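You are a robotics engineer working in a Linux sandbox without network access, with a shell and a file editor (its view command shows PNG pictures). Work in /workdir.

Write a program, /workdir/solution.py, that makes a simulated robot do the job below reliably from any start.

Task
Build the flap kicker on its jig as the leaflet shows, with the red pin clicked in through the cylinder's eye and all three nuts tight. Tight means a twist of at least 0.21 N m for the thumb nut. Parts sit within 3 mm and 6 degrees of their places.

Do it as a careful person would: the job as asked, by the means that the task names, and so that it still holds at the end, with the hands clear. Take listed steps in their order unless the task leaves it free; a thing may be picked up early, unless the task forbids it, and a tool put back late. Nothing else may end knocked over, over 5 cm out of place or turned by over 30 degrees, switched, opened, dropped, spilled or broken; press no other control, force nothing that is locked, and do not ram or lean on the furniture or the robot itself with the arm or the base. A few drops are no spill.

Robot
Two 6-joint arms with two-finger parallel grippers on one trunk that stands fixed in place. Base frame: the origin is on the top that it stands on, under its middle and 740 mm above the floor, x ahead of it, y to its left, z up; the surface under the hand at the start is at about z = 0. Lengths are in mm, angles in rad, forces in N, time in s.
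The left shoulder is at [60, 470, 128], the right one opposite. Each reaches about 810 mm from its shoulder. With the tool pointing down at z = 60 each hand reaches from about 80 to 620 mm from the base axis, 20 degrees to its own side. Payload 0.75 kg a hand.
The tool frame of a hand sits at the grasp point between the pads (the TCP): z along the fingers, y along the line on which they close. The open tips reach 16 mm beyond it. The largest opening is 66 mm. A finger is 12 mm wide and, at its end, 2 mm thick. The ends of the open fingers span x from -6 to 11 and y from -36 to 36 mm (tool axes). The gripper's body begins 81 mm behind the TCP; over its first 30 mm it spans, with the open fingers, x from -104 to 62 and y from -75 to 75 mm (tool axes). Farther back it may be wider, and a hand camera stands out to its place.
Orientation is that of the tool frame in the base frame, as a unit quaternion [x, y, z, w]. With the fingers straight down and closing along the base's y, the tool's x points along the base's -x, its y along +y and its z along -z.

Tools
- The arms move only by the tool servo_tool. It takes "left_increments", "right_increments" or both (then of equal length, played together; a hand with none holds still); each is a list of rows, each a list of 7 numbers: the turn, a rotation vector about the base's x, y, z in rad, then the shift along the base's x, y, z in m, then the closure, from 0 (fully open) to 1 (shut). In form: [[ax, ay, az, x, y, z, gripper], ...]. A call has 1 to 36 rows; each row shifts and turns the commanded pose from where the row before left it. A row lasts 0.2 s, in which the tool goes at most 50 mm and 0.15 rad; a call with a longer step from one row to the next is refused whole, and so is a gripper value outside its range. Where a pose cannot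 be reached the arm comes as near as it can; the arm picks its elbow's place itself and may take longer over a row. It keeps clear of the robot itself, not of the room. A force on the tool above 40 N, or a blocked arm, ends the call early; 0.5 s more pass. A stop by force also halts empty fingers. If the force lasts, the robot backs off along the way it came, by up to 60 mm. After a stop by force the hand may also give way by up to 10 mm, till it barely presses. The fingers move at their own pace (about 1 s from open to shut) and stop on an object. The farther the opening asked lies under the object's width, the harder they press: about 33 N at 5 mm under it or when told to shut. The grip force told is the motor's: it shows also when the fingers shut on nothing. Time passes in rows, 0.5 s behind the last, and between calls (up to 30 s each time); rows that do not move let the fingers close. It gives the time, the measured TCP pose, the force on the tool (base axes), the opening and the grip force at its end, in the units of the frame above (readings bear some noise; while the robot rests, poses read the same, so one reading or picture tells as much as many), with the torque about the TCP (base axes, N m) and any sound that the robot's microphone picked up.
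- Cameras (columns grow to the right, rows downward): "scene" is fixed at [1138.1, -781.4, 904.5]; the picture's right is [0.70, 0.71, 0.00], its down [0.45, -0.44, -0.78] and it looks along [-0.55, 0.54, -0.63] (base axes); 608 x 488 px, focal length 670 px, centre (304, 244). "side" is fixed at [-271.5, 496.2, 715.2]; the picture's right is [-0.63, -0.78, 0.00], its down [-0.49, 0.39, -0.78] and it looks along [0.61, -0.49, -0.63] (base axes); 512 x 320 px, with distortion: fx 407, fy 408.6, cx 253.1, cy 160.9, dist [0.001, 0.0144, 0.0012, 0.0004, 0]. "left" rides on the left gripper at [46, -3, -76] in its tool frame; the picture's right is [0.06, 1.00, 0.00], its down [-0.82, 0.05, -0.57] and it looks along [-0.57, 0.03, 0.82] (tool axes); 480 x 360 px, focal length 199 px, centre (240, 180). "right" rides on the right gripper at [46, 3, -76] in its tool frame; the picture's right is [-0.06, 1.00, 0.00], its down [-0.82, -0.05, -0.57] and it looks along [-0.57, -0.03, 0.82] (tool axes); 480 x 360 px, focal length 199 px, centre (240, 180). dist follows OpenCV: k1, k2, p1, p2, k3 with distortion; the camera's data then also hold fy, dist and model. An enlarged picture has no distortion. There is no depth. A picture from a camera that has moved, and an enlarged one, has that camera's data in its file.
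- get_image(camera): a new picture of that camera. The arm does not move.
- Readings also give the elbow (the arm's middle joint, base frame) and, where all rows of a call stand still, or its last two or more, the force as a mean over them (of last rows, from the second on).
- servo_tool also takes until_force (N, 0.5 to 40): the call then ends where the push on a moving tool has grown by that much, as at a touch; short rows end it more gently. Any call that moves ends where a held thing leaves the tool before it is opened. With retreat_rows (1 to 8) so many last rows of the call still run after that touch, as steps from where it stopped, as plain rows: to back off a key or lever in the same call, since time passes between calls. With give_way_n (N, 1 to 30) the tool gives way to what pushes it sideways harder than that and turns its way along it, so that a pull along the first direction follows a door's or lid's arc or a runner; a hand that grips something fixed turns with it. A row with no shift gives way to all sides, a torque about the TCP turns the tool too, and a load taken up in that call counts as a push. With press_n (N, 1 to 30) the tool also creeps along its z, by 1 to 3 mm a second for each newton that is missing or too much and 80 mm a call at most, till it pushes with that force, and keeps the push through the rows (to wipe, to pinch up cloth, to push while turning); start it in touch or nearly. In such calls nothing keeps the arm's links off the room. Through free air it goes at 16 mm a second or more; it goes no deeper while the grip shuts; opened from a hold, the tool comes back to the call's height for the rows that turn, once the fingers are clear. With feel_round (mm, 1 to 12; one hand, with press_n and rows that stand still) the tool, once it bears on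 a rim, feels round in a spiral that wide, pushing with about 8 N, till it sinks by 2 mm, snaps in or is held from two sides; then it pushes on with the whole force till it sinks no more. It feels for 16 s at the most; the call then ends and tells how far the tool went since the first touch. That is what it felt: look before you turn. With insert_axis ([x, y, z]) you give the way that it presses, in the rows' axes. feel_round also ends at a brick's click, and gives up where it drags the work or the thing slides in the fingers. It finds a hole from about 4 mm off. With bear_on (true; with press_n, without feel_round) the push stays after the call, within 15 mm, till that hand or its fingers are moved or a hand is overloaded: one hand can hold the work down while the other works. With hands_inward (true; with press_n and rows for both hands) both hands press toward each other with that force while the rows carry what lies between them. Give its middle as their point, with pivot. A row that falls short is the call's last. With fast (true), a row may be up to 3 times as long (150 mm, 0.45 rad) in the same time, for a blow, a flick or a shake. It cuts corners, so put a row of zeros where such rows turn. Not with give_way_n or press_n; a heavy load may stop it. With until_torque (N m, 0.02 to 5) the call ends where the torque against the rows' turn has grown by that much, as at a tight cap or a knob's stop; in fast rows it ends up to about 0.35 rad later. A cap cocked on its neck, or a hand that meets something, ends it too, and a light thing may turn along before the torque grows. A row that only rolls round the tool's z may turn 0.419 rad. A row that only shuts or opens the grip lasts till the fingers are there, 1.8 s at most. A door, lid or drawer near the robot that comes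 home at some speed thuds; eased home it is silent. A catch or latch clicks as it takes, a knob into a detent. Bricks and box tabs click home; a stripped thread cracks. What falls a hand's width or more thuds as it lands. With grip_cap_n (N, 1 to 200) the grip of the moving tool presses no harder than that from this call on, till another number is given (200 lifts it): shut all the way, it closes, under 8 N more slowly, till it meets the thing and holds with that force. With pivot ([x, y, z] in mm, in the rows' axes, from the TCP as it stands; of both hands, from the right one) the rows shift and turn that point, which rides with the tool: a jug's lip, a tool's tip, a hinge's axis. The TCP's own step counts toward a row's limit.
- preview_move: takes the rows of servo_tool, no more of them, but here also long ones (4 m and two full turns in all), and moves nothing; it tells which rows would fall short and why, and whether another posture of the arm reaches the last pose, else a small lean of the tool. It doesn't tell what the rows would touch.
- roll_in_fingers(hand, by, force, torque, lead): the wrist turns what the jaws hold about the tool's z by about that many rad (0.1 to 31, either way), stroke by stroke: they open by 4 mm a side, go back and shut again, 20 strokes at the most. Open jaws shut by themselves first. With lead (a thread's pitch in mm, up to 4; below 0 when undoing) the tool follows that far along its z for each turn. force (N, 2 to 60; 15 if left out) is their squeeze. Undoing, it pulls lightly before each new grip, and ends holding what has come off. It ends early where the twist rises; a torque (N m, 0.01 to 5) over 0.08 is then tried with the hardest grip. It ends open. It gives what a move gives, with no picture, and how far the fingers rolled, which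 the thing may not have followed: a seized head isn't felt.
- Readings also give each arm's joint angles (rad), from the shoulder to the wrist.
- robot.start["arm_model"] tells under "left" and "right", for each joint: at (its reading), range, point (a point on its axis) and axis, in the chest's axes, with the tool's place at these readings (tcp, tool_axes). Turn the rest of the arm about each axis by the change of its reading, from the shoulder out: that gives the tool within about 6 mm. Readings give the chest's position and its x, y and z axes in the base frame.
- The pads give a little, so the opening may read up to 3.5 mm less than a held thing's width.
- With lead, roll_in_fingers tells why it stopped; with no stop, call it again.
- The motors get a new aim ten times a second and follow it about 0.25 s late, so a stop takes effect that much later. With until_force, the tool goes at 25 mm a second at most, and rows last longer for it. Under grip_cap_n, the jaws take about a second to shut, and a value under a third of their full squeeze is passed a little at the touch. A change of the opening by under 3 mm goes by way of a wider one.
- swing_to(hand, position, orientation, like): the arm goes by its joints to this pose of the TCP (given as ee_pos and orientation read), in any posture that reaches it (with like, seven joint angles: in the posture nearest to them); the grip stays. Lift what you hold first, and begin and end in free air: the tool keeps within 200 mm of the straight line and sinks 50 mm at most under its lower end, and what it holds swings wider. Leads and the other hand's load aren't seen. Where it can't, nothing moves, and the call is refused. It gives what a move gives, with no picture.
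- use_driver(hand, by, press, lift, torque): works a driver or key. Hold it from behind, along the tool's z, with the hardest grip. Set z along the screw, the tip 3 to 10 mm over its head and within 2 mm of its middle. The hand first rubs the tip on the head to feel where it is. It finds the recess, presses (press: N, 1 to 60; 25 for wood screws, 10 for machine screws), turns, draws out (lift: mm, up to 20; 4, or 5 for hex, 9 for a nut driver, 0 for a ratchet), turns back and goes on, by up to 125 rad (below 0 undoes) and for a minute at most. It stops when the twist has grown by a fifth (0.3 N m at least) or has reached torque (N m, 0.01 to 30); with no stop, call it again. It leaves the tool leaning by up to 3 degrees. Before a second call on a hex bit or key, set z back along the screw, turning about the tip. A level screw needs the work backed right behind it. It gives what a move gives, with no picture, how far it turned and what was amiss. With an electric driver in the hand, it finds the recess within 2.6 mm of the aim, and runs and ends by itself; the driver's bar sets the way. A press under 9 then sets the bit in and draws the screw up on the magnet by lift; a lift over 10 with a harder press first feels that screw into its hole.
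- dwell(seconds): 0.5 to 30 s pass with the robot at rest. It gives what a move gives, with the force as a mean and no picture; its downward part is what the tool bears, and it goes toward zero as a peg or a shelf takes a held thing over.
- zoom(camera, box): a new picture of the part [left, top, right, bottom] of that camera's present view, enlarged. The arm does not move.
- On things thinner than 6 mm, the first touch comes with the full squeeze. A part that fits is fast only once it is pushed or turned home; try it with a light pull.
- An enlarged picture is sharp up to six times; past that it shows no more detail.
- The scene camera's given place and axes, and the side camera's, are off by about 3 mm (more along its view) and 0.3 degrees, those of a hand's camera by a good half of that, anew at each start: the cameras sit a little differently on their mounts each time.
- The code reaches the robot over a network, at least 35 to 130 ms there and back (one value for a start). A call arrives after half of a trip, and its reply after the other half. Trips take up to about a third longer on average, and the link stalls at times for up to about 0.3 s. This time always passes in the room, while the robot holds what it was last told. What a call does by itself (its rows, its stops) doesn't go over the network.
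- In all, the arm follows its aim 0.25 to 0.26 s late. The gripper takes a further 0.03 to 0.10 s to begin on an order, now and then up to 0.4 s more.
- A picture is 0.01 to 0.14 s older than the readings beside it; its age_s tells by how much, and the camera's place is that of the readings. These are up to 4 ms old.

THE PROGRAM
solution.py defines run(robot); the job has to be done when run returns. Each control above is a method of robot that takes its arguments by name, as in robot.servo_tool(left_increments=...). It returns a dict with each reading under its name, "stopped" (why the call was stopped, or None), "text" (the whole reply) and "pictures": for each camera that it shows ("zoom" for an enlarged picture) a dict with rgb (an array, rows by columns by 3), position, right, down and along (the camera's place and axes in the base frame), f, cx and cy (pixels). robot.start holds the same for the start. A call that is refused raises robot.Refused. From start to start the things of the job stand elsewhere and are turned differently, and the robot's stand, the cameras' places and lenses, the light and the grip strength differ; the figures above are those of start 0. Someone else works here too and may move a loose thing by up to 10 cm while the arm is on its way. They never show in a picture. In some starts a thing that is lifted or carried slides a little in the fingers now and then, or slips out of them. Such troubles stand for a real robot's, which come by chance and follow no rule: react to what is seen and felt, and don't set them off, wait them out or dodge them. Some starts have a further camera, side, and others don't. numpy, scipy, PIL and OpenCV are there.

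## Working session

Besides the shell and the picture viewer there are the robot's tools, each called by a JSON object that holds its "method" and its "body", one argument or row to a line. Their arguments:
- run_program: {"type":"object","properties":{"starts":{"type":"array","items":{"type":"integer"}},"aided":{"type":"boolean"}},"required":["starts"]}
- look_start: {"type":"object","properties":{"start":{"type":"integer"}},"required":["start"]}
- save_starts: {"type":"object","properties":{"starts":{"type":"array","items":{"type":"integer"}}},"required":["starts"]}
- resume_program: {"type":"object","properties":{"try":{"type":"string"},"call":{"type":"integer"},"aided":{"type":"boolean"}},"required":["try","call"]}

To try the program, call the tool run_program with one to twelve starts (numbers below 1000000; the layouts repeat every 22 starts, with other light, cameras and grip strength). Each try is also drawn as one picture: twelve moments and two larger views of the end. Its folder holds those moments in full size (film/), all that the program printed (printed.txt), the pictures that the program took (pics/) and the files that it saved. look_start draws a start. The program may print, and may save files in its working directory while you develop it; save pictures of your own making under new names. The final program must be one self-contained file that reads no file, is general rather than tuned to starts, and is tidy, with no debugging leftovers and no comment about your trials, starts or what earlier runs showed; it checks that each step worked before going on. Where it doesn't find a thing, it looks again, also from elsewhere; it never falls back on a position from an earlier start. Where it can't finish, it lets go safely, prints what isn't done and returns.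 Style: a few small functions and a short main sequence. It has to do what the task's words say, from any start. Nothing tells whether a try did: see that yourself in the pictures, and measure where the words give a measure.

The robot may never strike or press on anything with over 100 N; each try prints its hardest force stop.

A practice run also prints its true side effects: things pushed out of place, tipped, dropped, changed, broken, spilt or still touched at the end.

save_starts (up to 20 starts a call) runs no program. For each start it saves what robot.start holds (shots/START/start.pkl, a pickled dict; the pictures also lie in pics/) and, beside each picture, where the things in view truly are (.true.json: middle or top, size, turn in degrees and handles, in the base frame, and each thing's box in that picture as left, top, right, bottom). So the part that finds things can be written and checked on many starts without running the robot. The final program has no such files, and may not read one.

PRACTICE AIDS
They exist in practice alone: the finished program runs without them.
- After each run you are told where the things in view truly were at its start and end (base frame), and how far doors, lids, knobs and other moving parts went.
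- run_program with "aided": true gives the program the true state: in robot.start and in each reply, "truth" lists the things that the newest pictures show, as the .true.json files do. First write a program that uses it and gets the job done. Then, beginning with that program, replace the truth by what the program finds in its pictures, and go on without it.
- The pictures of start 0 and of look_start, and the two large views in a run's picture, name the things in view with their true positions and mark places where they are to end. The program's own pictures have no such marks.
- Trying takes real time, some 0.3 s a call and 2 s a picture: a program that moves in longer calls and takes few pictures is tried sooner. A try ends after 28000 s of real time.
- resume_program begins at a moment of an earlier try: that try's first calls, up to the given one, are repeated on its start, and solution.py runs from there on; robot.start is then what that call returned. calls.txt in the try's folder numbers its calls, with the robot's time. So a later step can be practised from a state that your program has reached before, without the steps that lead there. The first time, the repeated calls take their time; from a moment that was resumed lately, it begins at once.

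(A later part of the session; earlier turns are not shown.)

```bash
cd /workdir; dev/build.sh; cat src/10_geometry.py src/20_shapes.py src/30_arm.py
```

```text
"""Builds the flap kicker on its jig with two arms and their hand cameras.

Each arm first calibrates itself on the jig and surveys its half of the table. The parts are then
fitted in the leaflet's order; each is located by laying its known edges on the camera's picture,
before it is gripped, while it is held, and once it is in place.

Lengths are in mm, angles in rad. Poses are 4 x 4 matrices in the jig's frame: its origin lies on
the table under the knee of the lower plate, x points away from the robot and z up.
"""
import functools
import itertools
from collections import namedtuple
from contextlib import suppress

import cv2
import numpy as np
from numpy.linalg import inv, norm
from scipy.optimize import least_squares
from scipy.spatial import ConvexHull
from scipy.spatial.distance import cdist
from scipy.spatial.transform import Rotation

X, Y, Z = range(3)
DEGREE = np.pi / 180


class Trouble(Exception):
    """A step has not worked."""


# ---------------------------------------------------------------- geometry

def shift(x=0, y=0, z=0):
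    T = np.eye(4)
    T[:3, 3] = x, y, z
    return T


def turn(axis, angle):
    """A turn about one axis, or a stack of them for an array of angles."""
    T = np.tile(np.eye(4), np.shape(angle) + (1, 1))
    i, j = (axis + 1) % 3, (axis + 2) % 3
    T[..., i, i] = T[..., j, j] = np.cos(angle)
    T[..., j, i], T[..., i, j] = np.sin(angle), -np.sin(angle)
    return T


def above(T, *heights):
    return [shift(z=height) @ T for height in heights]


def to_vector(T):
    return np.r_[Rotation.from_matrix(T[:3, :3]).as_rotvec(), T[:3, 3]]


def to_pose(vector):
    T = shift(*vector[3:])
    T[:3, :3] = Rotation.from_rotvec(vector[:3]).as_matrix()
    return T


def carry(T, points):
    """The points moved by a pose, or by each of a stack of poses."""
    moved = np.atleast_2d(points) @ np.swapaxes(T[..., :3, :3], -1, -2) + T[..., None, :3, 3]
    return moved[..., 0, :] if np.ndim(points) == 1 else moved


def circle(radius, count=16):
    angles = (np.arange(count) + 0.5) * 2 * np.pi / count
    return radius * np.c_[np.cos(angles), np.sin(angles)]


def rectangle(x0, x1, y0, y1, chamfer=0):
    c = chamfer
    if not c:
        return np.array([(x0, y0), (x1, y0), (x1, y1), (x0, y1)], float)
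    return np.array([(x0 + c, y0), (x1 - c, y0), (x1, y0 + c), (x1, y1 - c),
                     (x1 - c, y1), (x0 + c, y1), (x0, y1 - c), (x0, y0 + c)], float)


def at_height(xy, z):
    return np.c_[xy, np.full(len(xy), z)]


def segment(a, b, pitch):
    """Points along a line, each followed by the line's direction."""
    a, b = np.array(a, float), np.array(b, float)
    count = max(2, int(norm(b - a) / pitch))
    share = (np.arange(count)[:, None] + 0.5) / count
    return np.c_[a + share * (b - a), np.tile((b - a) / norm(b - a), (count, 1))]


class Shape:
    """A rigid thing: its sharp edges, its round sides, its convex solids and its coloured spots."""

    def __init__(self, pitch=1.5):
        self.pitch, self.edges, self.spots = pitch, np.zeros((0, 6)), np.zeros((0, 3))
        self.barrels, self.solids, self.planes, self.colours = [], [], [], []

    def line(self, a, b):
        self.edges = np.r_[self.edges, segment(a, b, self.pitch)]

    def outline(self, corners, z, frame=shift()):
        corners = carry(frame, at_height(corners, z))
        for a, b in zip(corners, np.roll(corners, -1, 0)):
            self.line(a, b)

    def rim(self, radius, z, frame=shift()):
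        unit = circle(1, max(12, int(2 * np.pi * radius / self.pitch)))
        tangents = at_height(unit[:, ::-1] * [-1, 1], 0) @ frame[:3, :3].T
        self.edges = np.r_[self.edges, np.c_[carry(frame, at_height(radius * unit, z)), tangents]]

    def hull(self, points):
        self.solids.append(np.array(points, float))
        self.planes.append(np.unique(ConvexHull(points).equations.round(6), axis=0))

    def prism(self, corners, z0, z1, frame=shift()):
        self.hull(carry(frame, np.r_[at_height(corners, z0), at_height(corners, z1)]))

    def barrel(self, radius, z0, z1, frame=shift()):
        self.barrels.append((radius, z0, z1, frame))
        self.prism(circle(radius), z0, z1, frame)

    def paint(self, colour, xy, z, frame=shift()):
        self.spots = np.r_[self.spots, carry(frame, at_height(xy, z))]
        self.colours += [colour] * len(xy)

    def include(self, other, T):
        self.edges = np.r_[self.edges, np.c_[carry(T, other.edges[:, :3]), other.edges[:, 3:] @ T[:3, :3].T]]
        self.barrels += [(*size, T @ frame) for *size, frame in other.barrels]
        for solid in other.solids:
            self.hull(carry(T, solid))

    def contains(self, points, margin):
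        return np.any([(points @ planes[:, :3].T + planes[:, 3]).max(1) < margin for planes in self.planes], 0)

    def hides(self, points, eye, margin=-0.4):
        """Which of the points the solids hide from the eye."""
        hidden = np.zeros(len(points), bool)
        for planes in self.planes:
            gap = points @ planes[:, :3].T + planes[:, 3] - margin
            slope = (eye - points) @ planes[:, :3].T + 1e-9
            enters = np.where(slope < 0, -gap / slope, 0).max(1)
            hidden |= enters < np.where(slope > 0, -gap / slope, 1).min(1)
        return hidden

    def seen_from(self, eye):
        """The edges and outlines that show from the eye."""
        edges = [self.edges]
        for radius, z0, z1, frame in self.barrels:
            x, y, _ = carry(inv(frame), eye)
            spread = np.arccos(radius / max(radius, np.hypot(x, y)))
            for side in turn(Z, np.arctan2(y, x) + np.array([spread, -spread])):
                edges.append(segment(*carry(frame @ side, [(radius, 0, z0), (radius, 0, z1)]), self.pitch))
        edges = np.vstack(edges)
        return edges[~self.hides(edges[:, :3], eye)]

    def corners(self):
        return np.vstack(self.solids)


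# ---------------------------------------------------------------- the things of the job

LEFT_LEG = [(28, 0), (82, 138), (76, 150), (50, 150), (36, 138), (-28, 0)]
RIGHT_LEG = [(-28, 0), (26, -138), (40, -150), (66, -150), (72, -138), (28, 0)]
BIG_HOLE, PIN_HOLE, POST = shift(52, 122), shift(12.7, 30.1), shift(147.7, -40.5)
STUDS = [shift(32.3, 76.1), shift(10, -28), shift(45.3, -126)]
DOWELS = [shift(23, -63.9), shift(31.5, -87.9)]
RAM_AXIS = PIN_HOLE @ turn(Z, np.arctan2(*(POST - PIN_HOLE)[[Y, X], 3]))
LOWER_TOP, UPPER_TOP, STUD_TOP = 30, 64, 79.2


def add_plate(shape, z):
    for height in (z, z + 8):
        shape.outline(LEFT_LEG + RIGHT_LEG[1:-1], height)
    for leg in (LEFT_LEG, RIGHT_LEG):
        shape.prism(leg, z, z + 8)
    along = np.linspace(-135, 135, 28)
    for across in (-14, 14):
        shape.paint("blue", np.c_[across + abs(along) * np.where(along > 0, 0.43, 0.355), along], z + 8)
    shape.pitch = 2
    shape.rim(10.5, z + 8, BIG_HOLE)
    shape.rim(4.5, z + 8, PIN_HOLE)


def jig_shape():
    shape = Shape(4)
    base = rectangle(-25, 175, -170, 170, 12)
    shape.outline(base, 12)
    shape.prism(base, 0, 12)
    add_plate(shape, LOWER_TOP - 8)
    pegs = [(stud, 4, STUD_TOP) for stud in STUDS] + [(dowel, 3, 45.7) for dowel in DOWELS] + [(POST, 4, 52)]
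    for frame, radius, top in pegs:
        shape.barrel(radius, 12, top - 1, frame)
        shape.rim(radius - 1, top, frame)
    shape.barrel(6, LOWER_TOP, 55, STUDS[2])
    for x, y in rectangle(-10.5, 160.5, -155, 155):
        shape.prism(circle(4.8, 8), 12, 17, shift(x, y))
    shape.prism(rectangle(59, 73, -15, 15), 12, 29, RAM_AXIS)
    shape.prism(rectangle(116, 132, -13, 13), 12, 29, RAM_AXIS)
    for side in (1, -1):
        shape.prism(rectangle(59, 73, 15 * side, 21 * side), 12, 38, RAM_AXIS)
    return shape


def plate_shape():
    shape = Shape(4)
    add_plate(shape, 0)
    for stud in STUDS:
        shape.rim(4.5, 8, stud)
    return shape


def tube_shape(radius, bore, height, colour):
    shape = Shape()
    shape.barrel(radius, 0, height)
    for z in (0.2, height - 0.2):
        shape.rim(0.97 * radius, z)
        shape.rim(bore + 0.35, z)
    for z in (0, height):
        shape.paint(colour, circle((radius + bore) / 2), z)
    for z in (0.25 * height, 0.75 * height):
        shape.paint(colour, circle(radius), z)
    return shape


def bush_shape():
    shape = Shape()
    shape.barrel(17, 7, 33)
    shape.barrel(10, 1.6, 38.4)
    shape.prism(circle(8.6), 0, 40)
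    for side in (1, -1):
        for radius, z in ((17, 13), (10, 18.4), (8.6, 20), (5.9, 20)):
            shape.rim(radius, 20 + side * z)
        shape.paint("gold", circle(14), 20 + side * 13)
        shape.paint("gold", circle(17), 20 + side * 7)
    return shape


def nut_shape():
    shape = Shape()
    shape.barrel(8.9, 0.5, 5)
    shape.barrel(14.4, 6, 16)
    shape.prism(circle(13), 5, 17)
    shape.prism(circle(8.4), 0, 5)
    for radius, z in ((13.05, 17), (4.6, 16.7), (13.05, 5), (8.6, 0.2), (4.6, 0.3)):
        shape.rim(radius, z)
    for radius, z in ((9, 17), (14.4, 11), (11, 5)):
        shape.paint("grey", circle(radius), z)
    return shape


def finger_shape():
    """The origin lies between the two holes; the blade points along -y."""
    shape = Shape()
    block = rectangle(-21.7, 21.7, -8.76, 8.76, 2.9)
    blade = np.array([(-3.87, -8.76), (-3.87, -39.1), (-8.65, -50.9), (-19.5, -60.1),
                      (-15.75, -65.5), (-2, -55.5), (3.87, -39.3), (3.87, -8.76)])
    shape.prism(block, 0, 25)
    for k in range(3):
        shape.prism(blade[[k, k + 1, 6 - k, 7 - k]], 0, 25)
    for z in (0, 25):
        shape.outline(block, z)
        for a, b in zip(blade, blade[1:]):
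            shape.line([*a, z], [*b, z])
        for x in (-12.7, 12.7):
            shape.rim(3.6, z, shift(x))
        shape.paint("grey", np.c_[np.zeros(8), np.linspace(4, -36, 8)], z)
    for x, y in (*block, *blade[3:5]):
        shape.line((x, y, 0), (x, y, 25))
    for x in (-3.87, 3.87):
        shape.paint("grey", np.c_[np.full(4, x), np.linspace(-14, -36, 4)], 12.5)
    shape.paint("grey", np.c_[np.linspace(-15, 15, 4), np.full(4, -8.76)], 12.5)
    return shape


def cylinder_shape():
    """The origin lies under the rod's eye; the rear eye lies along +x."""
    shape = Shape(2)
    for eye in (shift(), shift(152.5)):
        shape.barrel(11, 8, 20, eye)
        for radius, z in ((11, 20), (5, 19.6), (11, 8)):
            shape.rim(radius, z, eye)
    for block in (shift(64), shift(129)):
        shape.prism(rectangle(-8, 8, -14, 14), 0, 28, block)
        shape.outline(rectangle(-7.8, 7.8, -13.7, 13.7), 27.7, block)
        shape.outline(rectangle(-7.8, 7.8, -13.7, 13.7), 0.3, block)
        for x, y in rectangle(-7.8, 7.8, -13.7, 13.7):
            shape.line(*carry(block, [(x, y, 0), (x, y, 28)]))
        shape.barrel(5, 28, 34.5, block)
        shape.rim(4.9, 34.5, block)
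        shape.paint("blue", circle(2, 8), 35, block)
        shape.paint("blue", circle(5, 8), 32, block)
        shape.paint("dark", rectangle(-4, 4, -10, 10), 28, block)
        shape.paint("dark", rectangle(-4, 4, -14, 14), 14, block)
    lengthwise = shift(z=14) @ turn(Y, np.pi / 2)
    shape.barrel(13, 72, 121, lengthwise)
    shape.barrel(4, 20, 56, lengthwise)
    return shape


def pin_shape():
    """The origin lies under the head; the shaft points along -z."""
    shape = Shape()
    shape.barrel(9, 0.5, 15)
    shape.rim(8.7, 0)
    shape.rim(8.4, 15.8)
    shape.barrel(4, -39, 0)
    shape.rim(2.2, -45.8)
    shape.prism(circle(2.2), -46, -39)
    for z in (4, 8, 12):
        shape.paint("red", circle(9), z)
    shape.paint("red", circle(5), 16)
    return shape


def block_shape():
    shape = Shape(2)
    top = rectangle(-24.5, 24.5, -24.5, 24.5, 4)
    shape.outline(top, 34)
    shape.rim(4.7, 34)
    shape.prism(top, 0, 34)
    shape.paint("gold", circle(18), 34)
    return shape


def rest_shape():
    """The plywood rest, in the frame of the plate that lies on it."""
    shape = Shape()
    shape.prism(rectangle(-21, 81, -97, 97), -18, -9)
    for side in (1, -1):
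        shape.prism(rectangle(-21, 81, 82 * side, 97 * side), -18, 0)
    return shape


def leaflet_shape():
    """The origin lies in the middle of the board's foot."""
    shape = Shape(3)
    shape.line((0, -210, 0), (0, 210, 0))
    for y in (-210, 210):
        shape.line((0, y, 0), (15, y, 30))
    shape.hull([(x, y, z) for x, z in ((1, 0), (195, 0), (140, 268), (133, 268)) for y in (-225, 225)])
    return shape


def robot_shape():
    """The mast and the feet of the arms, in the robot's frame."""
    shape = Shape()
    shape.prism(circle(52), 0, 80)
    shape.prism(circle(28), 0, 900)
    for side in (1, -1):
        foot = shift(SHOULDER[X], side * SHOULDER[Y])
        shape.prism(circle(108), 0, 25, foot)
        shape.prism(circle(70), 0, 150, foot)
        shape.prism(rectangle(-210, -60, -55, 55), 0, 70, foot)
    return shape


def unseen_shape():
    """Room left for what has not been seen yet: low parts anywhere, the leaflet behind the jig."""
    shape = Shape()
    shape.prism(rectangle(-400, 700, -900, 900), 0, 90)
    shape.prism(rectangle(260, 700, -900, 900), 0, 270)
    return shape


# ---------------------------------------------------------------- arms

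SHOULDER, UPPER_ARM, FOREARM, WRIST = (60, 470, 127.9), (59.55, 0, 300), 300, 199.7
LOWEST = np.array([-2.4, -1.2, 0.65, -1.9, 0.3, -2.95])
HIGHEST = np.array([2.4, 1.18, 2.75, 1.9, 2.12, 2.95])
FRICTION = np.array([4, 12, 5, 1.5, 1.2, 5]) / 1000  # how far each joint trails its motor's aim
FULL_OPENING = 66
DOWN = turn(Y, np.pi)
PAD = np.array([3, 0, 11])  # the middle of the fingertips' pads, in the tool's frame


def links(q, side):
    """The frames of the elbow, the wrist and the tool at these joint angles."""
    q = np.moveaxis(q, -1, 0)
    shoulder = shift(*np.multiply(SHOULDER, (1, side, 1))) @ turn(Z, -side * q[0]) @ turn(Y, q[1])
    elbow = shoulder @ shift(*UPPER_ARM) @ turn(Y, q[2])
    wrist = elbow @ shift(z=FOREARM) @ turn(Z, -side * q[3]) @ turn(Y, q[4])
    return elbow, wrist, wrist @ shift(z=WRIST) @ turn(Z, -side * q[5])


def joints_for(T, side):
    """The joint angles for tool poses. Out of reach, the elbow is stretched past its limit."""
    x, y, z = np.moveaxis(T[..., :3, 3] - WRIST * T[..., :3, 2] - np.multiply(SHOULDER, (1, side, 1)), -1, 0)
    upper, crook = norm(UPPER_ARM), np.arctan2(UPPER_ARM[X], UPPER_ARM[Z])
    bend = np.arccos(np.clip((x * x + y * y + z * z - upper ** 2 - FOREARM ** 2) / (2 * upper * FOREARM), -1, 0.98))
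    waist = np.arctan2(y, x)
    rise = np.arctan2(np.hypot(x, y), z) - np.arctan2(FOREARM * np.sin(bend), upper + FOREARM * np.cos(bend))
    M = turn(Y, -rise - bend) @ turn(Z, -waist) @ T
    return np.stack([-side * waist, rise - crook, bend + crook, -side * np.arctan2(M[..., 1, 2], M[..., 0, 2]),
                     np.arccos(np.clip(M[..., 2, 2], -1, 1)), -side * np.arctan2(M[..., 2, 1], -M[..., 2, 0])], -1)


def finger_corners(opening, side):
    """The lower and the upper solid of one gripper finger, in the tool's frame."""
    tip = at_height(rectangle(-1.65, 8.4, 0.3, 1.6), 16.4)
    middle = at_height(rectangle(-18, 18, 4.6, 21), -28)
    root = at_height(rectangle(-28, 26, 6, 36), -48)
    top = at_height(rectangle(-28, 26, 6, 40), -80)
    place = lambda *rings: (np.vstack(rings) + (0, opening / 2, 0)) * (1, side, 1)
    return place(tip, middle), place(middle, root, top)


def gripper_shape(opening):
    """The fingers, with the edges that the hand's own camera sees against the table."""
    shape = Shape(1.5)
    for side in (1, -1):
        for solid in finger_corners(opening, side):
            shape.hull(solid)
        a, b, c, d, e = (np.array([(8.37, 0.3, 16.39), (-1.65, 0.3, 16.39), (-17.75, 4.69, -30),
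                                   (8.37, 1.62, 16.39), (16.6, 19.85, -25)]) + (0, opening / 2, 0)) * (1, side, 1)
        for line in ((a, b), (b, c), (d, e)):
            shape.line(*line)
    return shape


def sag(q):
    """How far ahead of each joint its motor has to aim to bear the arm's weight."""
    elbow, wrist, tool = (T[X, 3] for T in links(q * (0, 1, 1, 1, 1, 1), 1))
    hand, forearm = tool - wrist, wrist - elbow + 0.3 * (tool - wrist)
    return -np.array([0, 53 * (elbow - SHOULDER[X]) + 32 * forearm, 34 * forearm, 0, 40 * hand, 0]) / 1e6


class Arm:
    """One arm: what it has learned about its own errors, where it is, and how it moves.

    A motor's aim is the wanted angle, plus the sag, a learned bias, and the friction in the joint's heading.
    """

    def __init__(self, robot, name):
        self.robot, self.name, self.side = robot, name, 1 if name == "left" else -1
        self.base, self.offsets, self.bias = shift(-250), np.zeros(6), np.zeros(6)
        self.sounds, self.shunned = "", []
        self.read(robot.start)
        self.mount = self.first_mount = inv(self.tool()) @ self.base @ camera_place(robot.start["pictures"][name])
        self.closure, self.parked, self.took = 0.0, False, None
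        self.aim, self.heading, self.wanted = self.slack(self.q), np.zeros(6), self.q
        self.reset(self.q)

    def read(self, reply):
        tool = links(np.delete(reply[self.name + "_joint angles"], 2), self.side)[-1]
        tool[:3, 3] = reply[self.name + "_ee_pos"]
        self.q, self.opening = joints_for(tool, self.side), reply[self.name + "_gripper_width"]
        self.reply = reply
        self.sounds += reply.get("heard", "")

    def tool(self, q=None):
        return self.base @ links((self.q if q is None else q) + self.offsets, self.side)[-1]

    def joints(self, tool):
        return joints_for(inv(self.base) @ tool, self.side) - self.offsets

    def slack(self, q):
        """The aim at which the motors just bear the arm's weight in this posture."""
        return q + sag(q) + self.bias

    def reset(self, q):
        """In free air: sets the motors' aim outright, so that it is known again."""
        tool = links(q + sag(q), self.side)[-1]
        attitude = Rotation.from_matrix(tool[:3, :3]).as_quat()
        with suppress(self.robot.Refused):
            self.read(self.robot.swing_to(hand=self.name, position=tool[:3, 3].tolist(),
                                          orientation=attitude.tolist(), like=np.insert(q, 2, 0).tolist()))
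            self.aim, self.heading, self.wanted = q + sag(q), np.zeros(6), self.q

    def send(self, aims, **options):
        """Leads the motors' aim through these joint angles."""
        self.parked = False
        for first in range(0, len(aims), 36):
            poses = links(np.vstack([self.aim, aims[first:first + 36]]), self.side)[-1]
            rows = [np.r_[to_vector(b @ inv(a))[:3], (b - a)[:3, 3] / 1000, self.closure].tolist()
                    for a, b in zip(poses, poses[1:])]
            try:
                reply = self.robot.servo_tool(**{self.name + "_increments": rows}, **options)
            except self.robot.Refused as refusal:
                raise Trouble(f"a move of the {self.name} arm was refused: {refusal}")
            self.read(reply)
            self.aim = aims[first:first + 36][-1]
            if reply["stopped"] or "out of reach" in reply["text"]:
                self.aim, self.heading, self.wanted = self.slack(self.q), np.zeros(6), self.q
                raise Trouble(f"the {self.name} arm was stopped: {reply['stopped'] or 'out of reach'}")

    def follow(self, path, learn=0.0, **options):
        """Passes through joint angles, and takes this share of the miss at the end into the bias."""
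        aims, last = [], self.q
        for q in path:
            moved = abs(q - last) > 0.0018
            self.heading, last = np.where(moved, np.sign(q - last), self.heading), np.where(moved, q, last)
            aims.append(self.slack(q) + self.heading * FRICTION)
        self.wanted = path[-1]
        self.send(aims, **options)
        self.bias = np.clip(self.bias + learn * (self.wanted - self.q), -0.03, 0.03)

    def go(self, *vias):
        """Moves along straight lines in joint space, easing in and out."""
        knots = np.vstack([self.q, *vias])
        dense = np.vstack([np.linspace(a, b, 20) for a, b in zip(knots, knots[1:])])
        tools = self.tool(dense)
        effort = np.maximum(norm(np.diff(tools[:, :3, 3], axis=0), axis=1) / 34,
                            norm(np.diff(tools[:, :3, :3], axis=0), axis=(1, 2)) / 0.16)
        done = np.r_[0, np.cumsum(effort + 1e-9)]
        pace = np.ones(int(done[-1]) + 4)
        pace[:2], pace[-2:] = (0.3, 0.7), (0.5, 0.2)
        self.follow(np.stack([np.interp(np.cumsum(pace) / pace.sum() * done[-1], done, q) for q in dense.T], 1), 0.4)

    def glide(self, tool, step=3, learn=0.0, **options):
        """Moves along a straight line to a pose close by, so many mm in each row."""
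        start = self.tool(self.wanted)
        way = to_vector(inv(start) @ tool)
        rows = int(max(norm(way[3:]) / step, norm(way[:3]) / 0.04)) + 1
        self.follow([self.joints(start @ to_pose(way * (k + 1) / rows)) for k in range(rows)], learn, **options)

    def approach(self, tools):
        """In free air: passes through poses on one line, and learns from each how far it trails."""
        for k, tool in enumerate(tools):
            self.glide(tool, 3 if k else 8, learn=max(0.4, 0.75 - 0.2 * k))

    def wiggle(self):
        """Circles with the wrist, whose joints have the least friction."""
        angles = np.arange(18)[:, None] * np.pi / 3
        waves = np.cos(angles * (0, 0, 0, 1, 1, 0.6) + (0, 0, 0, 0, np.pi / 2, 0)) * (0, 0, 0, 1, 1, 1.2)
        self.send([*(self.aim + np.linspace(0.007, 0.018, 18)[:, None] * waves), self.aim])

    def miss(self, tool):
        """How far the fingertips are from where this pose has them."""
        return carry(self.tool(), PAD) - carry(tool, PAD)

    def rise(self, height):
        self.go(np.clip(self.joints(shift(z=height) @ self.tool()), LOWEST - 0.1, HIGHEST + 0.05))

    def grip(self, opening, move=True):
        """Sets the fingers' opening, now or along with the next move."""
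        self.closure = float(np.clip(1 - opening / FULL_OPENING, 0, 1))
        if move:
            self.send([self.aim] * 3)
```

```bash
cd /workdir; cat src/40_vision.py src/50_plan.py src/60_calib.py
```

```text
# ---------------------------------------------------------------- vision

VIEW_SIZE = np.array([480, 360])


def camera_place(shot):
    T = shift(*shot["position"])
    T[:3, :3] = Rotation.from_matrix(np.transpose([shot["right"], shot["down"], shot["along"]])).as_matrix()
    return T


def sample(image, pixels):
    pixels = np.clip(pixels - 0.5, -9, 9999).astype(np.float32)
    return cv2.remap(image, pixels[..., 0], pixels[..., 1], cv2.INTER_LINEAR, borderMode=cv2.BORDER_REPLICATE)


class Picture:
    """A picture from a hand camera, with the camera's place and what may block its view."""

    def __init__(self, arm, shot):
        self.arm, self.q, self.gripper = arm, arm.q, gripper_shape(arm.opening)
        self.f, self.centre = shot["f"], np.array([shot["cx"], shot["cy"]])
        self.size = np.array(shot["rgb"].shape[1::-1])
        self.rgb = cv2.GaussianBlur(shot["rgb"].astype(np.float32), (0, 0), 0.7)
        self.tone = 16 * np.sqrt(self.rgb)

    @property
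    def tool(self):
        return self.arm.tool(self.q)

    @property
    def place(self):
        return self.tool @ self.arm.mount

    def project(self, points):
        """The pixels and depths of points."""
        seen = carry(inv(self.place), points)
        return self.centre + self.f * seen[..., :2] / np.maximum(seen[..., 2:], 1), seen[..., 2]

    def shows(self, points, blockers):
        pixels, depth = self.project(points)
        shown = np.all((pixels > 3) & (pixels < self.size - 3), -1) & (depth > 20)
        for shape, T in blockers:
            back = inv(T)
            shown[shown] = ~shape.hides(carry(back, points[shown]), carry(back, self.place[:3, 3]), 0.5)
        return shown


def snap(arm, points=None, margin=0.0):
    """A picture from the hand's camera, enlarged to these points and a margin around them."""
    if points is None:
        return Picture(arm, arm.robot.get_image(camera=arm.name)["pictures"][arm.name])
    lens = arm.robot.start["pictures"][arm.name]
    seen = carry(inv(arm.tool() @ arm.mount), points)
    scale = lens["f"] / np.maximum(seen[:, 2:], 20)
    pixels = seen[:, :2] * scale + (lens["cx"], lens["cy"])
    low, high = (np.clip(p, 0, VIEW_SIZE) for p in ((pixels - margin * scale).min(0), (pixels + margin * scale).max(0)))
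    size = np.ceil(np.clip(((high - low) / VIEW_SIZE).max(), 1 / 6, 0.99) * 120) * VIEW_SIZE / 120
    corner = np.clip((low + high - size) / 2, 0, VIEW_SIZE - size).round()
    box = [int(v) for v in (*corner, *corner + size)]
    return Picture(arm, arm.robot.zoom(camera=arm.name, box=box)["pictures"]["zoom"])


def find_edges(picture, pixels, normals, reach):
    """How far along each normal the clearest edge within reach lies, and how strong it is."""
    steps = np.arange(-np.ceil(reach) - 1, np.ceil(reach) + 1.1, 0.5)
    lines = pixels[:, None] + steps[:, None] * normals[:, None]
    along = (normals[:, ::-1] * [1, -1])[:, None]
    profile = sum(sample(picture.tone, lines + k * along) for k in (-1.2, 0, 1.2)) / 3
    slope = norm(profile[:, 2:] - profile[:, :-2], axis=-1) / np.sqrt(3)
    a, b, c, steps = slope[:, :-2], slope[:, 1:-1], slope[:, 2:], steps[2:-2]
    peaks = b * ((b >= a) & (b > c))
    best = np.argmax(np.sqrt(peaks) * np.exp(-0.5 * (steps / reach) ** 2), 1)
    a, b, c, peaks = (v[np.arange(len(pixels)), best] for v in (a, b, c, peaks))
    return steps[best] + 0.25 * np.clip((a - c) / np.minimum(a - 2 * b + c, -1e-6), -2, 2), peaks


def fit(shape, T, picture, spread, reaches, blockers=(), about=None):
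    """Moves a shape until its edges lie on those in the picture.

    spread tells how far the pose may be off (three turns and three shifts, in the frame about);
    reaches are the distances at which edges are sought, round by round.
    Gives the pose, the share of the edges that were found, and the information gained.
    """
    about = T if about is None else about
    start, total, prior = T, np.zeros(6), np.diag(1 / np.square(spread))
    edges = shape.seen_from(carry(inv(T), picture.place[:3, 3]))
    edges = edges[picture.shows(carry(T, edges[:, :3]), blockers)]
    if len(edges) < 12:
        return T, 0.0, 0 * prior
    for reach in reaches:
        points = carry(T, edges[:, :3])
        pixels, depth = picture.project(points)
        tangents = picture.project(points + 0.1 * edges[:, 3:] @ T[:3, :3].T)[0] - pixels
        normals = tangents[:, ::-1] * [1, -1] / (norm(tangents, axis=1, keepdims=True) + 1e-9)
        reach = max(1.8, reach * picture.f / np.median(depth))
        gaps, strength = find_edges(picture, pixels, normals, reach)
        pull = np.c_[normals * picture.f, -np.sum(normals * (pixels - picture.centre), 1)] / depth[:, None]
        pull = pull @ picture.place[:3, :3].T @ about[:3, :3]
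        J = np.c_[np.cross(carry(inv(about), points), pull), pull]
        trust, step = np.clip(strength / 2 - 0.35, 0, 1), np.zeros(6)
        for _ in range(6):
            miss = (gaps - J @ step) / (reach / 2.5)
            weight = trust / (1 + miss ** 2) ** 2 / reach ** 2
            information = J.T @ (weight[:, None] * J)
            step = np.linalg.solve(information + prior, J.T @ (weight * gaps) - prior @ total)
        total += step
        T = about @ to_pose(total) @ inv(about) @ start
    crowd = np.sum(cdist(pixels, pixels) < 3 * picture.f / np.median(depth), 1)
    return T, np.average(trust * (abs(miss) < 1.8), weights=1 / crowd), information


COLOURS = {
    "blue": lambda r, g, b: b > 1.7 * r + 0.1,
    "red": lambda r, g, b: r > 1.9 * g + 0.1,
    "gold": lambda r, g, b: (r > 1.5 * b + 0.05) & (r < 1.9 * g),
    "dark": lambda r, g, b: r + g + b < 1.7,
    "grey": lambda r, g, b: (r + g + b > 1.7) & (r < 1.3 * b) & (b < 1.3 * r),
}


def free_view(picture):
    """Weights for the pixels that fade out toward the picture's border and the gripper's fingers."""
    free = np.pad(np.ones(picture.size[::-1] - 2, np.uint8), 1)
    for solid in picture.gripper.solids:
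        pixels = picture.project(carry(picture.tool, solid))[0]
        cv2.fillConvexPoly(free, cv2.convexHull(np.clip(pixels, -3e4, 3e4).astype(np.int32)), 0)
    return np.clip((cv2.distanceTransform(free, cv2.DIST_L2, 3) - 4) / 25, 0, 1)


class TopView:
    """Pictures merged into views from straight above, one for each height that is asked for."""
    DIRECTIONS = 12

    def __init__(self, pictures, low, high, cell=1.5):
        self.cell, self.layers = cell, {}
        self.pictures = [(picture, free_view(picture)) for picture in pictures]
        self.xy = np.stack(np.meshgrid(*(np.arange(a, b, cell) for a, b in zip(low, high)), indexing="ij"), -1)

    def layer(self, z):
        """For this height: in percent, where edges of each direction run and where each colour shows."""
        if z not in self.layers:
            sums = np.zeros(self.xy.shape[:2] + (6,), np.float32)
            for picture, free in self.pictures:
                self.merge(picture, free, z, sums)
            cos, sin, *colour, seen = np.moveaxis(sums / (sums[..., 5:] + 1e-4), -1, 0)
            layer = {name: test(*colour) & (seen > 0.5) for name, test in COLOURS.items()}
            for k, angle in enumerate(np.arange(self.DIRECTIONS) * 2 * np.pi / self.DIRECTIONS):
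                layer[k] = cos * np.cos(angle) + sin * np.sin(angle)
            self.layers[z] = {name: (100 * field).astype(np.int8) for name, field in layer.items()}
        return self.layers[z]

    def merge(self, picture, free, z, sums):
        coarse = self.xy[::8, ::8]
        cells = 8 * np.argwhere(sample(free, picture.project(np.insert(coarse, 2, z, -1))[0]) > 0)
        if not len(cells):
            return
        window = tuple(slice(max(0, a - 8), b + 8) for a, b in zip(cells.min(0), cells.max(0)))
        points = np.insert(self.xy[window], 2, z, -1)
        pixels, depth = picture.project(points)
        rays = picture.place[:3, 3] - points
        weight = sample(free, pixels) * (depth > 20) * (rays[..., Z] / norm(rays, axis=-1)) ** 6
        tone = sample(picture.tone, pixels)
        dx, dy = cv2.Sobel(tone, -1, 0, 1) / 8, cv2.Sobel(tone, -1, 1, 0) / 8
        xx, yy, xy = ((a * b) @ np.full(3, 1 / 3, np.float32) for a, b in ((dx, dx), (dy, dy), (dx, dy)))
        edges = np.dstack([yy - xx, -2 * xy]) / (xx + yy + 6)[..., None]
        colour = (tone / np.percentile(picture.tone[::4, ::4], 65, axis=(0, 1))) ** 2
        sums[window] += np.dstack([edges, colour, np.ones(weight.shape)]) * weight[..., None]

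    def agreement(self, names, points):
        """For each place of the view, the mean of these layers at these points around it."""
        total = np.zeros(self.xy.shape[:2], np.int16)
        h, w = total.shape
        for name, (i, j), z in zip(names, (points[:, :2] / self.cell).round().astype(int), points[:, Z]):
            total[max(0, -i):h - max(0, i), max(0, -j):w - max(0, j)] += \
                self.layer(3 * round(z / 3))[name][max(0, i):h - max(0, -i), max(0, j):w - max(0, -j)]
        return total / np.float32(100 * max(1, len(points)))

    def matches(self, shape, rest, yaws, allowed):
        """For each of the yaws: the best score and the pose of a shape that rests so."""
        edges, up = shape.seen_from(carry(inv(rest), (0, 0, 1e4))), rest[Z, :3]
        edges = edges[~shape.hides(edges[:, :3] + 6.5 * up, 1e4 * up, 0.7) & (abs(edges[:, 3:] @ up) < 0.8)]
        edges = edges[np.argsort(-edges[:, :3] @ up, kind="stable")]
        edges = edges[np.unique((carry(rest, edges[:, :3])[:, :2] / self.cell).round(), True, axis=0)[1]]
        edges = edges[::len(edges) // 200 + 1]
        shown = ~shape.hides(shape.spots + 1.5 * up, 1e4 * up, 0.5)
        colours, spots = np.array(shape.colours)[shown], shape.spots[shown]
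        for T in turn(Z, np.array(yaws) * DEGREE) @ rest:
            x, y, _ = (edges[:, 3:] @ T[:3, :3].T).T
            directions = (np.arctan2(y, x) / np.pi * self.DIRECTIONS).round().astype(int) % self.DIRECTIONS
            colour = self.agreement(colours, carry(T, spots))
            score = self.agreement(directions, carry(T, edges[:, :3])) + 0.5 * colour - 0.4 * (colour < 0.35)
            cell = np.unravel_index(np.where(allowed, score, -1).argmax(), score.shape)
            yield score[cell], shift(*self.xy[cell]) @ T

    def search(self, *what):
        return max(self.matches(*what), key=lambda match: match[0])


# ---------------------------------------------------------------- keeping clear

def skin(solid, pitch):
    """Points on the surface of a solid that is given as two rings of corners, one above the other."""
    low, high = np.split(np.array(solid, float), 2)
    rings = np.linspace(low, high, int(norm(high - low, axis=1).max() / pitch) + 2)
    return np.vstack([np.linspace(a, b, int(norm(b - a) / pitch) + 2)[1:]
                      for ring in rings for a, b in zip(ring, np.roll(ring, -1, 0))])


def box_skin(x0, x1, y, z0, z1, pitch=14):
    """Points on the sides and the front end of a box."""
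    corners, front = rectangle(x0, x1, -y, y), np.mgrid[x0:x1:pitch, -y:y:pitch].reshape(2, -1).T
    return np.r_[skin(np.r_[at_height(corners, z0), at_height(corners, z1)], pitch), at_height(front, z1)]


HAND_BODY = np.vstack([box_skin(-28, 28, 82, -105, -68), box_skin(28, 68, 28, -100, -66),
                       box_skin(-118, -28, 33, -140, -88), box_skin(-42, 42, 52, -230, -120, 40)])
ELBOW_TO_WRIST = box_skin(-40, 40, 40, 0, FOREARM, 50)
DICE = np.random.default_rng(0)
NEVER = 1000  # the cost of a pose that collides or is out of reach


@functools.lru_cache
def hand_points(*openings):
    points = [HAND_BODY]
    for opening, side in itertools.product(openings, (1, -1)):
        lower, upper = finger_corners(opening, side)
        points += [skin(lower, 7), skin(upper[:8], 10)]
    return np.vstack(points)


class Room:
    """Height maps of what stands on the table, grown by margins, and what it costs to be within each."""
    MARGINS, COSTS, CELL, HALF = (2, 4, 8, 14, 24), (NEVER, 4, 1.5, 0.6, 0.2), 2, 1000

    def __init__(self, placed):
        count = 2 * self.HALF // self.CELL
        height = np.full((count, count), -99, np.float32)
        for shape, T in placed:
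            for solid, planes in zip(shape.solids, shape.planes):
                corners, planes = carry(T, solid), planes @ inv(T)
                (i0, j0), (i1, j1) = self.cells(corners.min(0)), self.cells(corners.max(0)) + 1
                xy = np.moveaxis(np.mgrid[i0:i1, j0:j1], 0, -1) * self.CELL - self.HALF
                up = planes[:, Z] + 1e-7
                z = -(xy @ planes[:, :2].T + planes[:, 3]) / up
                top, bottom = z[..., up > 0].min(-1), z[..., up < 0].max(-1)
                height[i0:i1, j0:j1] = np.maximum(height[i0:i1, j0:j1], np.where(top > bottom, top, -99))
        self.maps = np.array([cv2.dilate(height, cv2.getStructuringElement(cv2.MORPH_ELLIPSE, (m | 1, m | 1))) + m
                              for m in self.MARGINS]).reshape(len(self.MARGINS), -1)

    def cells(self, points):
        return ((np.clip(points[..., :2], -self.HALF, self.HALF - 4) + self.HALF) / self.CELL + 0.5).astype(int)

    def heights(self, xy):
        """How high things stand at these places."""
        return np.maximum(self.maps[1, self.cells(xy) @ (2 * self.HALF // self.CELL, 1)] - self.MARGINS[1], 0)

    def crowding(self, points):
        """What it costs to have these points where they are; there is one cost for each set of points."""
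        cells, z = self.cells(points) @ (2 * self.HALF // self.CELL, 1), points[..., Z]
        near = (z < self.maps[:, cells]).any(-1)
        return np.tensordot(self.COSTS, near, 1) + NEVER * (z < 1).any(-1)


def strain(arm, tools, leeway=0.0):
    """How awkward the arm's postures are for these tool poses.

    The hand should keep off the arm's own foot, and away from postures in which something went wrong.
    """
    q, foot = arm.joints(tools), carry(arm.base, (SHOULDER[X], arm.side * SHOULDER[Y], 47))
    slack = np.minimum(q - LOWEST, HIGHEST - q)
    cramp = (158, 158, 222) - norm(carry(tools, [(0, 36, -45), (0, -36, -45), (-12, 0, -177)]) - foot, axis=-1)
    shunning = sum(np.exp(-np.square((q - bad) / (0.3, 0.3, 0.3, 0.5, 0.4, 1)).sum(-1)) for bad in arm.shunned)
    return (np.exp(-np.maximum(slack, 0) / 0.15).sum(-1) + 0.12 * q[..., 5] ** 2 + 0.5 * q[..., 3] ** 2
            + 0.7 * np.maximum(cramp.max(-1), 0) + 4 * shunning + NEVER * (slack < -leeway).any(-1))


def rate(arm, tools, room, points):
    """The cost of each tool pose: its posture, and how close these points of the hand come to anything."""
    cost = strain(arm, tools)
    for part in np.array_split(np.flatnonzero(cost < NEVER), len(tools) // 300 + 1):
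        elbows = arm.base @ links(arm.joints(tools[part]), arm.side)[0]
        cost[part] += room.crowding(carry(tools[part], points)) + room.crowding(carry(elbows, ELBOW_TO_WRIST))
    return cost


def travel(arm, tool, room, load=np.zeros((0, 3))):
    """Takes the hand, and the points of its load, to a pose on the lowest route that is clear."""
    goal, points = arm.joints(tool), np.vstack([hand_points(max(arm.opening, (1 - arm.closure) * FULL_OPENING)), load])

    def crowding(path):
        elbows, _, tools = (arm.base @ T for T in links(path + arm.offsets, arm.side))
        return room.crowding(carry(tools, points)) + room.crowding(carry(elbows, ELBOW_TO_WRIST))

    def route(height, detour=None):
        top = max(arm.tool()[Z, 3], tool[Z, 3]) + height
        vias = [arm.joints(shift(z=max(0, top - T[Z, 3])) @ T) for T in (arm.tool(), tool)]
        if detour is not None:
            vias.insert(1, np.mean(vias, 0) + detour)
        knots = [arm.q, *np.clip(vias, np.minimum(LOWEST, np.minimum(arm.q, goal)), HIGHEST), goal]
        path = np.vstack([np.linspace(a, b, int(abs(b - a).max() / 0.03) + 1) for a, b in zip(knots, knots[1:])])
        return crowding(path).sum() + 0.02 * len(path), knots[1:]

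    heights = (-999, 0, 30, 60, 100, 150, 240)
    routes = [route(height) for height in heights]
    if min(cost for cost, _ in routes) >= NEVER:
        routes += [route(DICE.choice(heights), DICE.normal(0, (0.4, 0.3, 0.3, 0.3, 0.3, 0.8))) for _ in range(80)]
    arm.go(*min(routes, key=lambda pair: pair[0])[1])


def attitudes(headings, pitches, rolls=(0,)):
    """Tool attitudes: the fingers point down, tipped ahead by pitch and sideways by roll (degrees)."""
    h, p, r = np.transpose(list(itertools.product(headings, pitches, rolls))) * DEGREE
    return turn(Z, h) @ turn(Y, -p) @ turn(X, r) @ DOWN


SIGHT_LINE = np.array([-0.22, 0, 0.975])  # in the tool's frame: the middle of the camera's free view


def viewpoint(arm, target, distance, room, extra=lambda tools: 0):
    """A good tool pose for looking at a point, from straight above if it can be had."""
    tools = attitudes(range(0, 360, 15), range(-30, 50, 10), range(-40, 41, 10))
    sight = tools[:, :3, :3] @ SIGHT_LINE
    tools[:, :3, 3] = target - distance * sight - tools[:, :3, :3] @ arm.mount[:3, 3]
    cost = strain(arm, tools) + 12 * (1 + sight[:, Z]) + 0.7 * abs(arm.joints(tools) - arm.q).max(1) + extra(tools)
    few = np.argsort(cost)[:200]
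    cost = cost[few] + 3 * (rate(arm, tools[few], room, hand_points(arm.opening)) - strain(arm, tools[few]))
    if cost.min() >= NEVER:
        raise Trouble(f"the {arm.name} hand cannot look at {np.round(target)}")
    return tools[few[cost.argmin()]]


# ---------------------------------------------------------------- calibration

JIG = jig_shape()
JIG_MIDDLE = np.array([55, 0, 30])
TILT = 0.003  # how far the direction of a calibrated camera may be off


def find_mount(arm):
    """Finds where the camera sits on the hand from where it sees the open fingers."""
    picture = Picture(arm, arm.robot.start["pictures"][arm.name])
    fingers = gripper_shape(arm.opening)
    fingers.planes = []
    T, found, _ = fit(fingers, arm.tool(), picture, [TILT] * 3 + [3] * 3, (6, 4, 2, 1, 0.5, 0.5), about=picture.place)
    if found > 0.6:
        arm.mount = arm.first_mount = inv(T) @ picture.place


def sight_jig(picture, span, turns):
    """Where the jig shows that the camera really stood, and how sure that is; None if it is not seen."""
    view = TopView([picture], (-span - 30, -span - 175), (span + 180, span + 175), 2 + span // 150)
    score, T = view.search(JIG, shift(), turns, norm(view.xy, axis=-1) < span)
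    T, found, information = fit(JIG, T, picture, [0.05] * 3 + [15] * 3, (5, 4, 3, 2, 1.5, 1, 0.7, 0.7),
                                [(picture.gripper, picture.tool)], picture.place)
    if found < 0.45:
        return None
    doubt = inv(information + 1e-6 * np.eye(6)) + np.diag(np.square([0.0017] * 3 + [0.4] * 3))
    return picture.q, inv(T) @ picture.place, np.linalg.cholesky(inv(doubt)).T


def adjust(arm, sightings):
    """Fits the arm's base, its joints' offsets and its camera's mount to sightings of the jig."""
    spread = np.array([0.002, 0.002, 1, 500, 500, 1] + [1e-4, 0.007, 0.007, 0.05, 0.05, 0.05] + [TILT] * 3 + [0.7] * 3)

    def misses(x):
        arm.base, arm.offsets, arm.mount = to_pose(x[:6]), x[6:12], arm.first_mount @ to_pose(x[12:])
        return np.concatenate([x / spread] + [weight @ to_vector(inv(arm.tool(q) @ arm.mount) @ place)
                                              for q, place, weight in sightings])

    guess = np.r_[to_vector(arm.base), arm.offsets, to_vector(inv(arm.first_mount) @ arm.mount)]
    scale = np.minimum(spread, [0.02] * 3 + [9] * 3 + [1] * 12)
    result = least_squares(misses, guess, x_scale=scale, loss="soft_l1", f_scale=2, max_nfev=25)
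    return norm(misses(result.x)[18:].reshape(-1, 6), axis=1)


def unseen_room(arm):
    return Room([(unseen_shape(), shift()), (robot_shape(), arm.base)])


def calibrate(arm):
    """Looks at the jig from several postures to learn where it stands and how the arm errs."""
    room = unseen_room(arm)
    for aside in (0, 150, -150):
        travel(arm, viewpoint(arm, JIG_MIDDLE + (0, aside, 0), 450, room), room)
        first = sight_jig(snap(arm, JIG_MIDDLE + [(0, aside, 0)], 300), 250, range(-40, 41, 4))
        if first:
            break
    else:
        raise Trouble("the jig is not to be seen")
    adjust(arm, [first])
    pictures, room = [], unseen_room(arm)
    for _ in range(9):
        def sameness(tools):
            seen = np.array([first[0]] + [picture.q for picture in pictures])
            return -5 * norm((arm.joints(tools)[:, None] - seen) * (3, 1.5, 1, 1, 0.5, 0.2), axis=-1).min(1)

        travel(arm, viewpoint(arm, JIG_MIDDLE, 330, room, sameness), room)
        pictures.append(snap(arm, JIG.corners(), 10))
        sightings = [s for s in (sight_jig(picture, 40, range(-6, 7, 2)) for picture in pictures) if s]
        misses = adjust(arm, sightings or [first])
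        if np.sum(misses < 5) >= 4:
            return
    raise Trouble(f"the {arm.name} arm's views of the jig do not agree")
```

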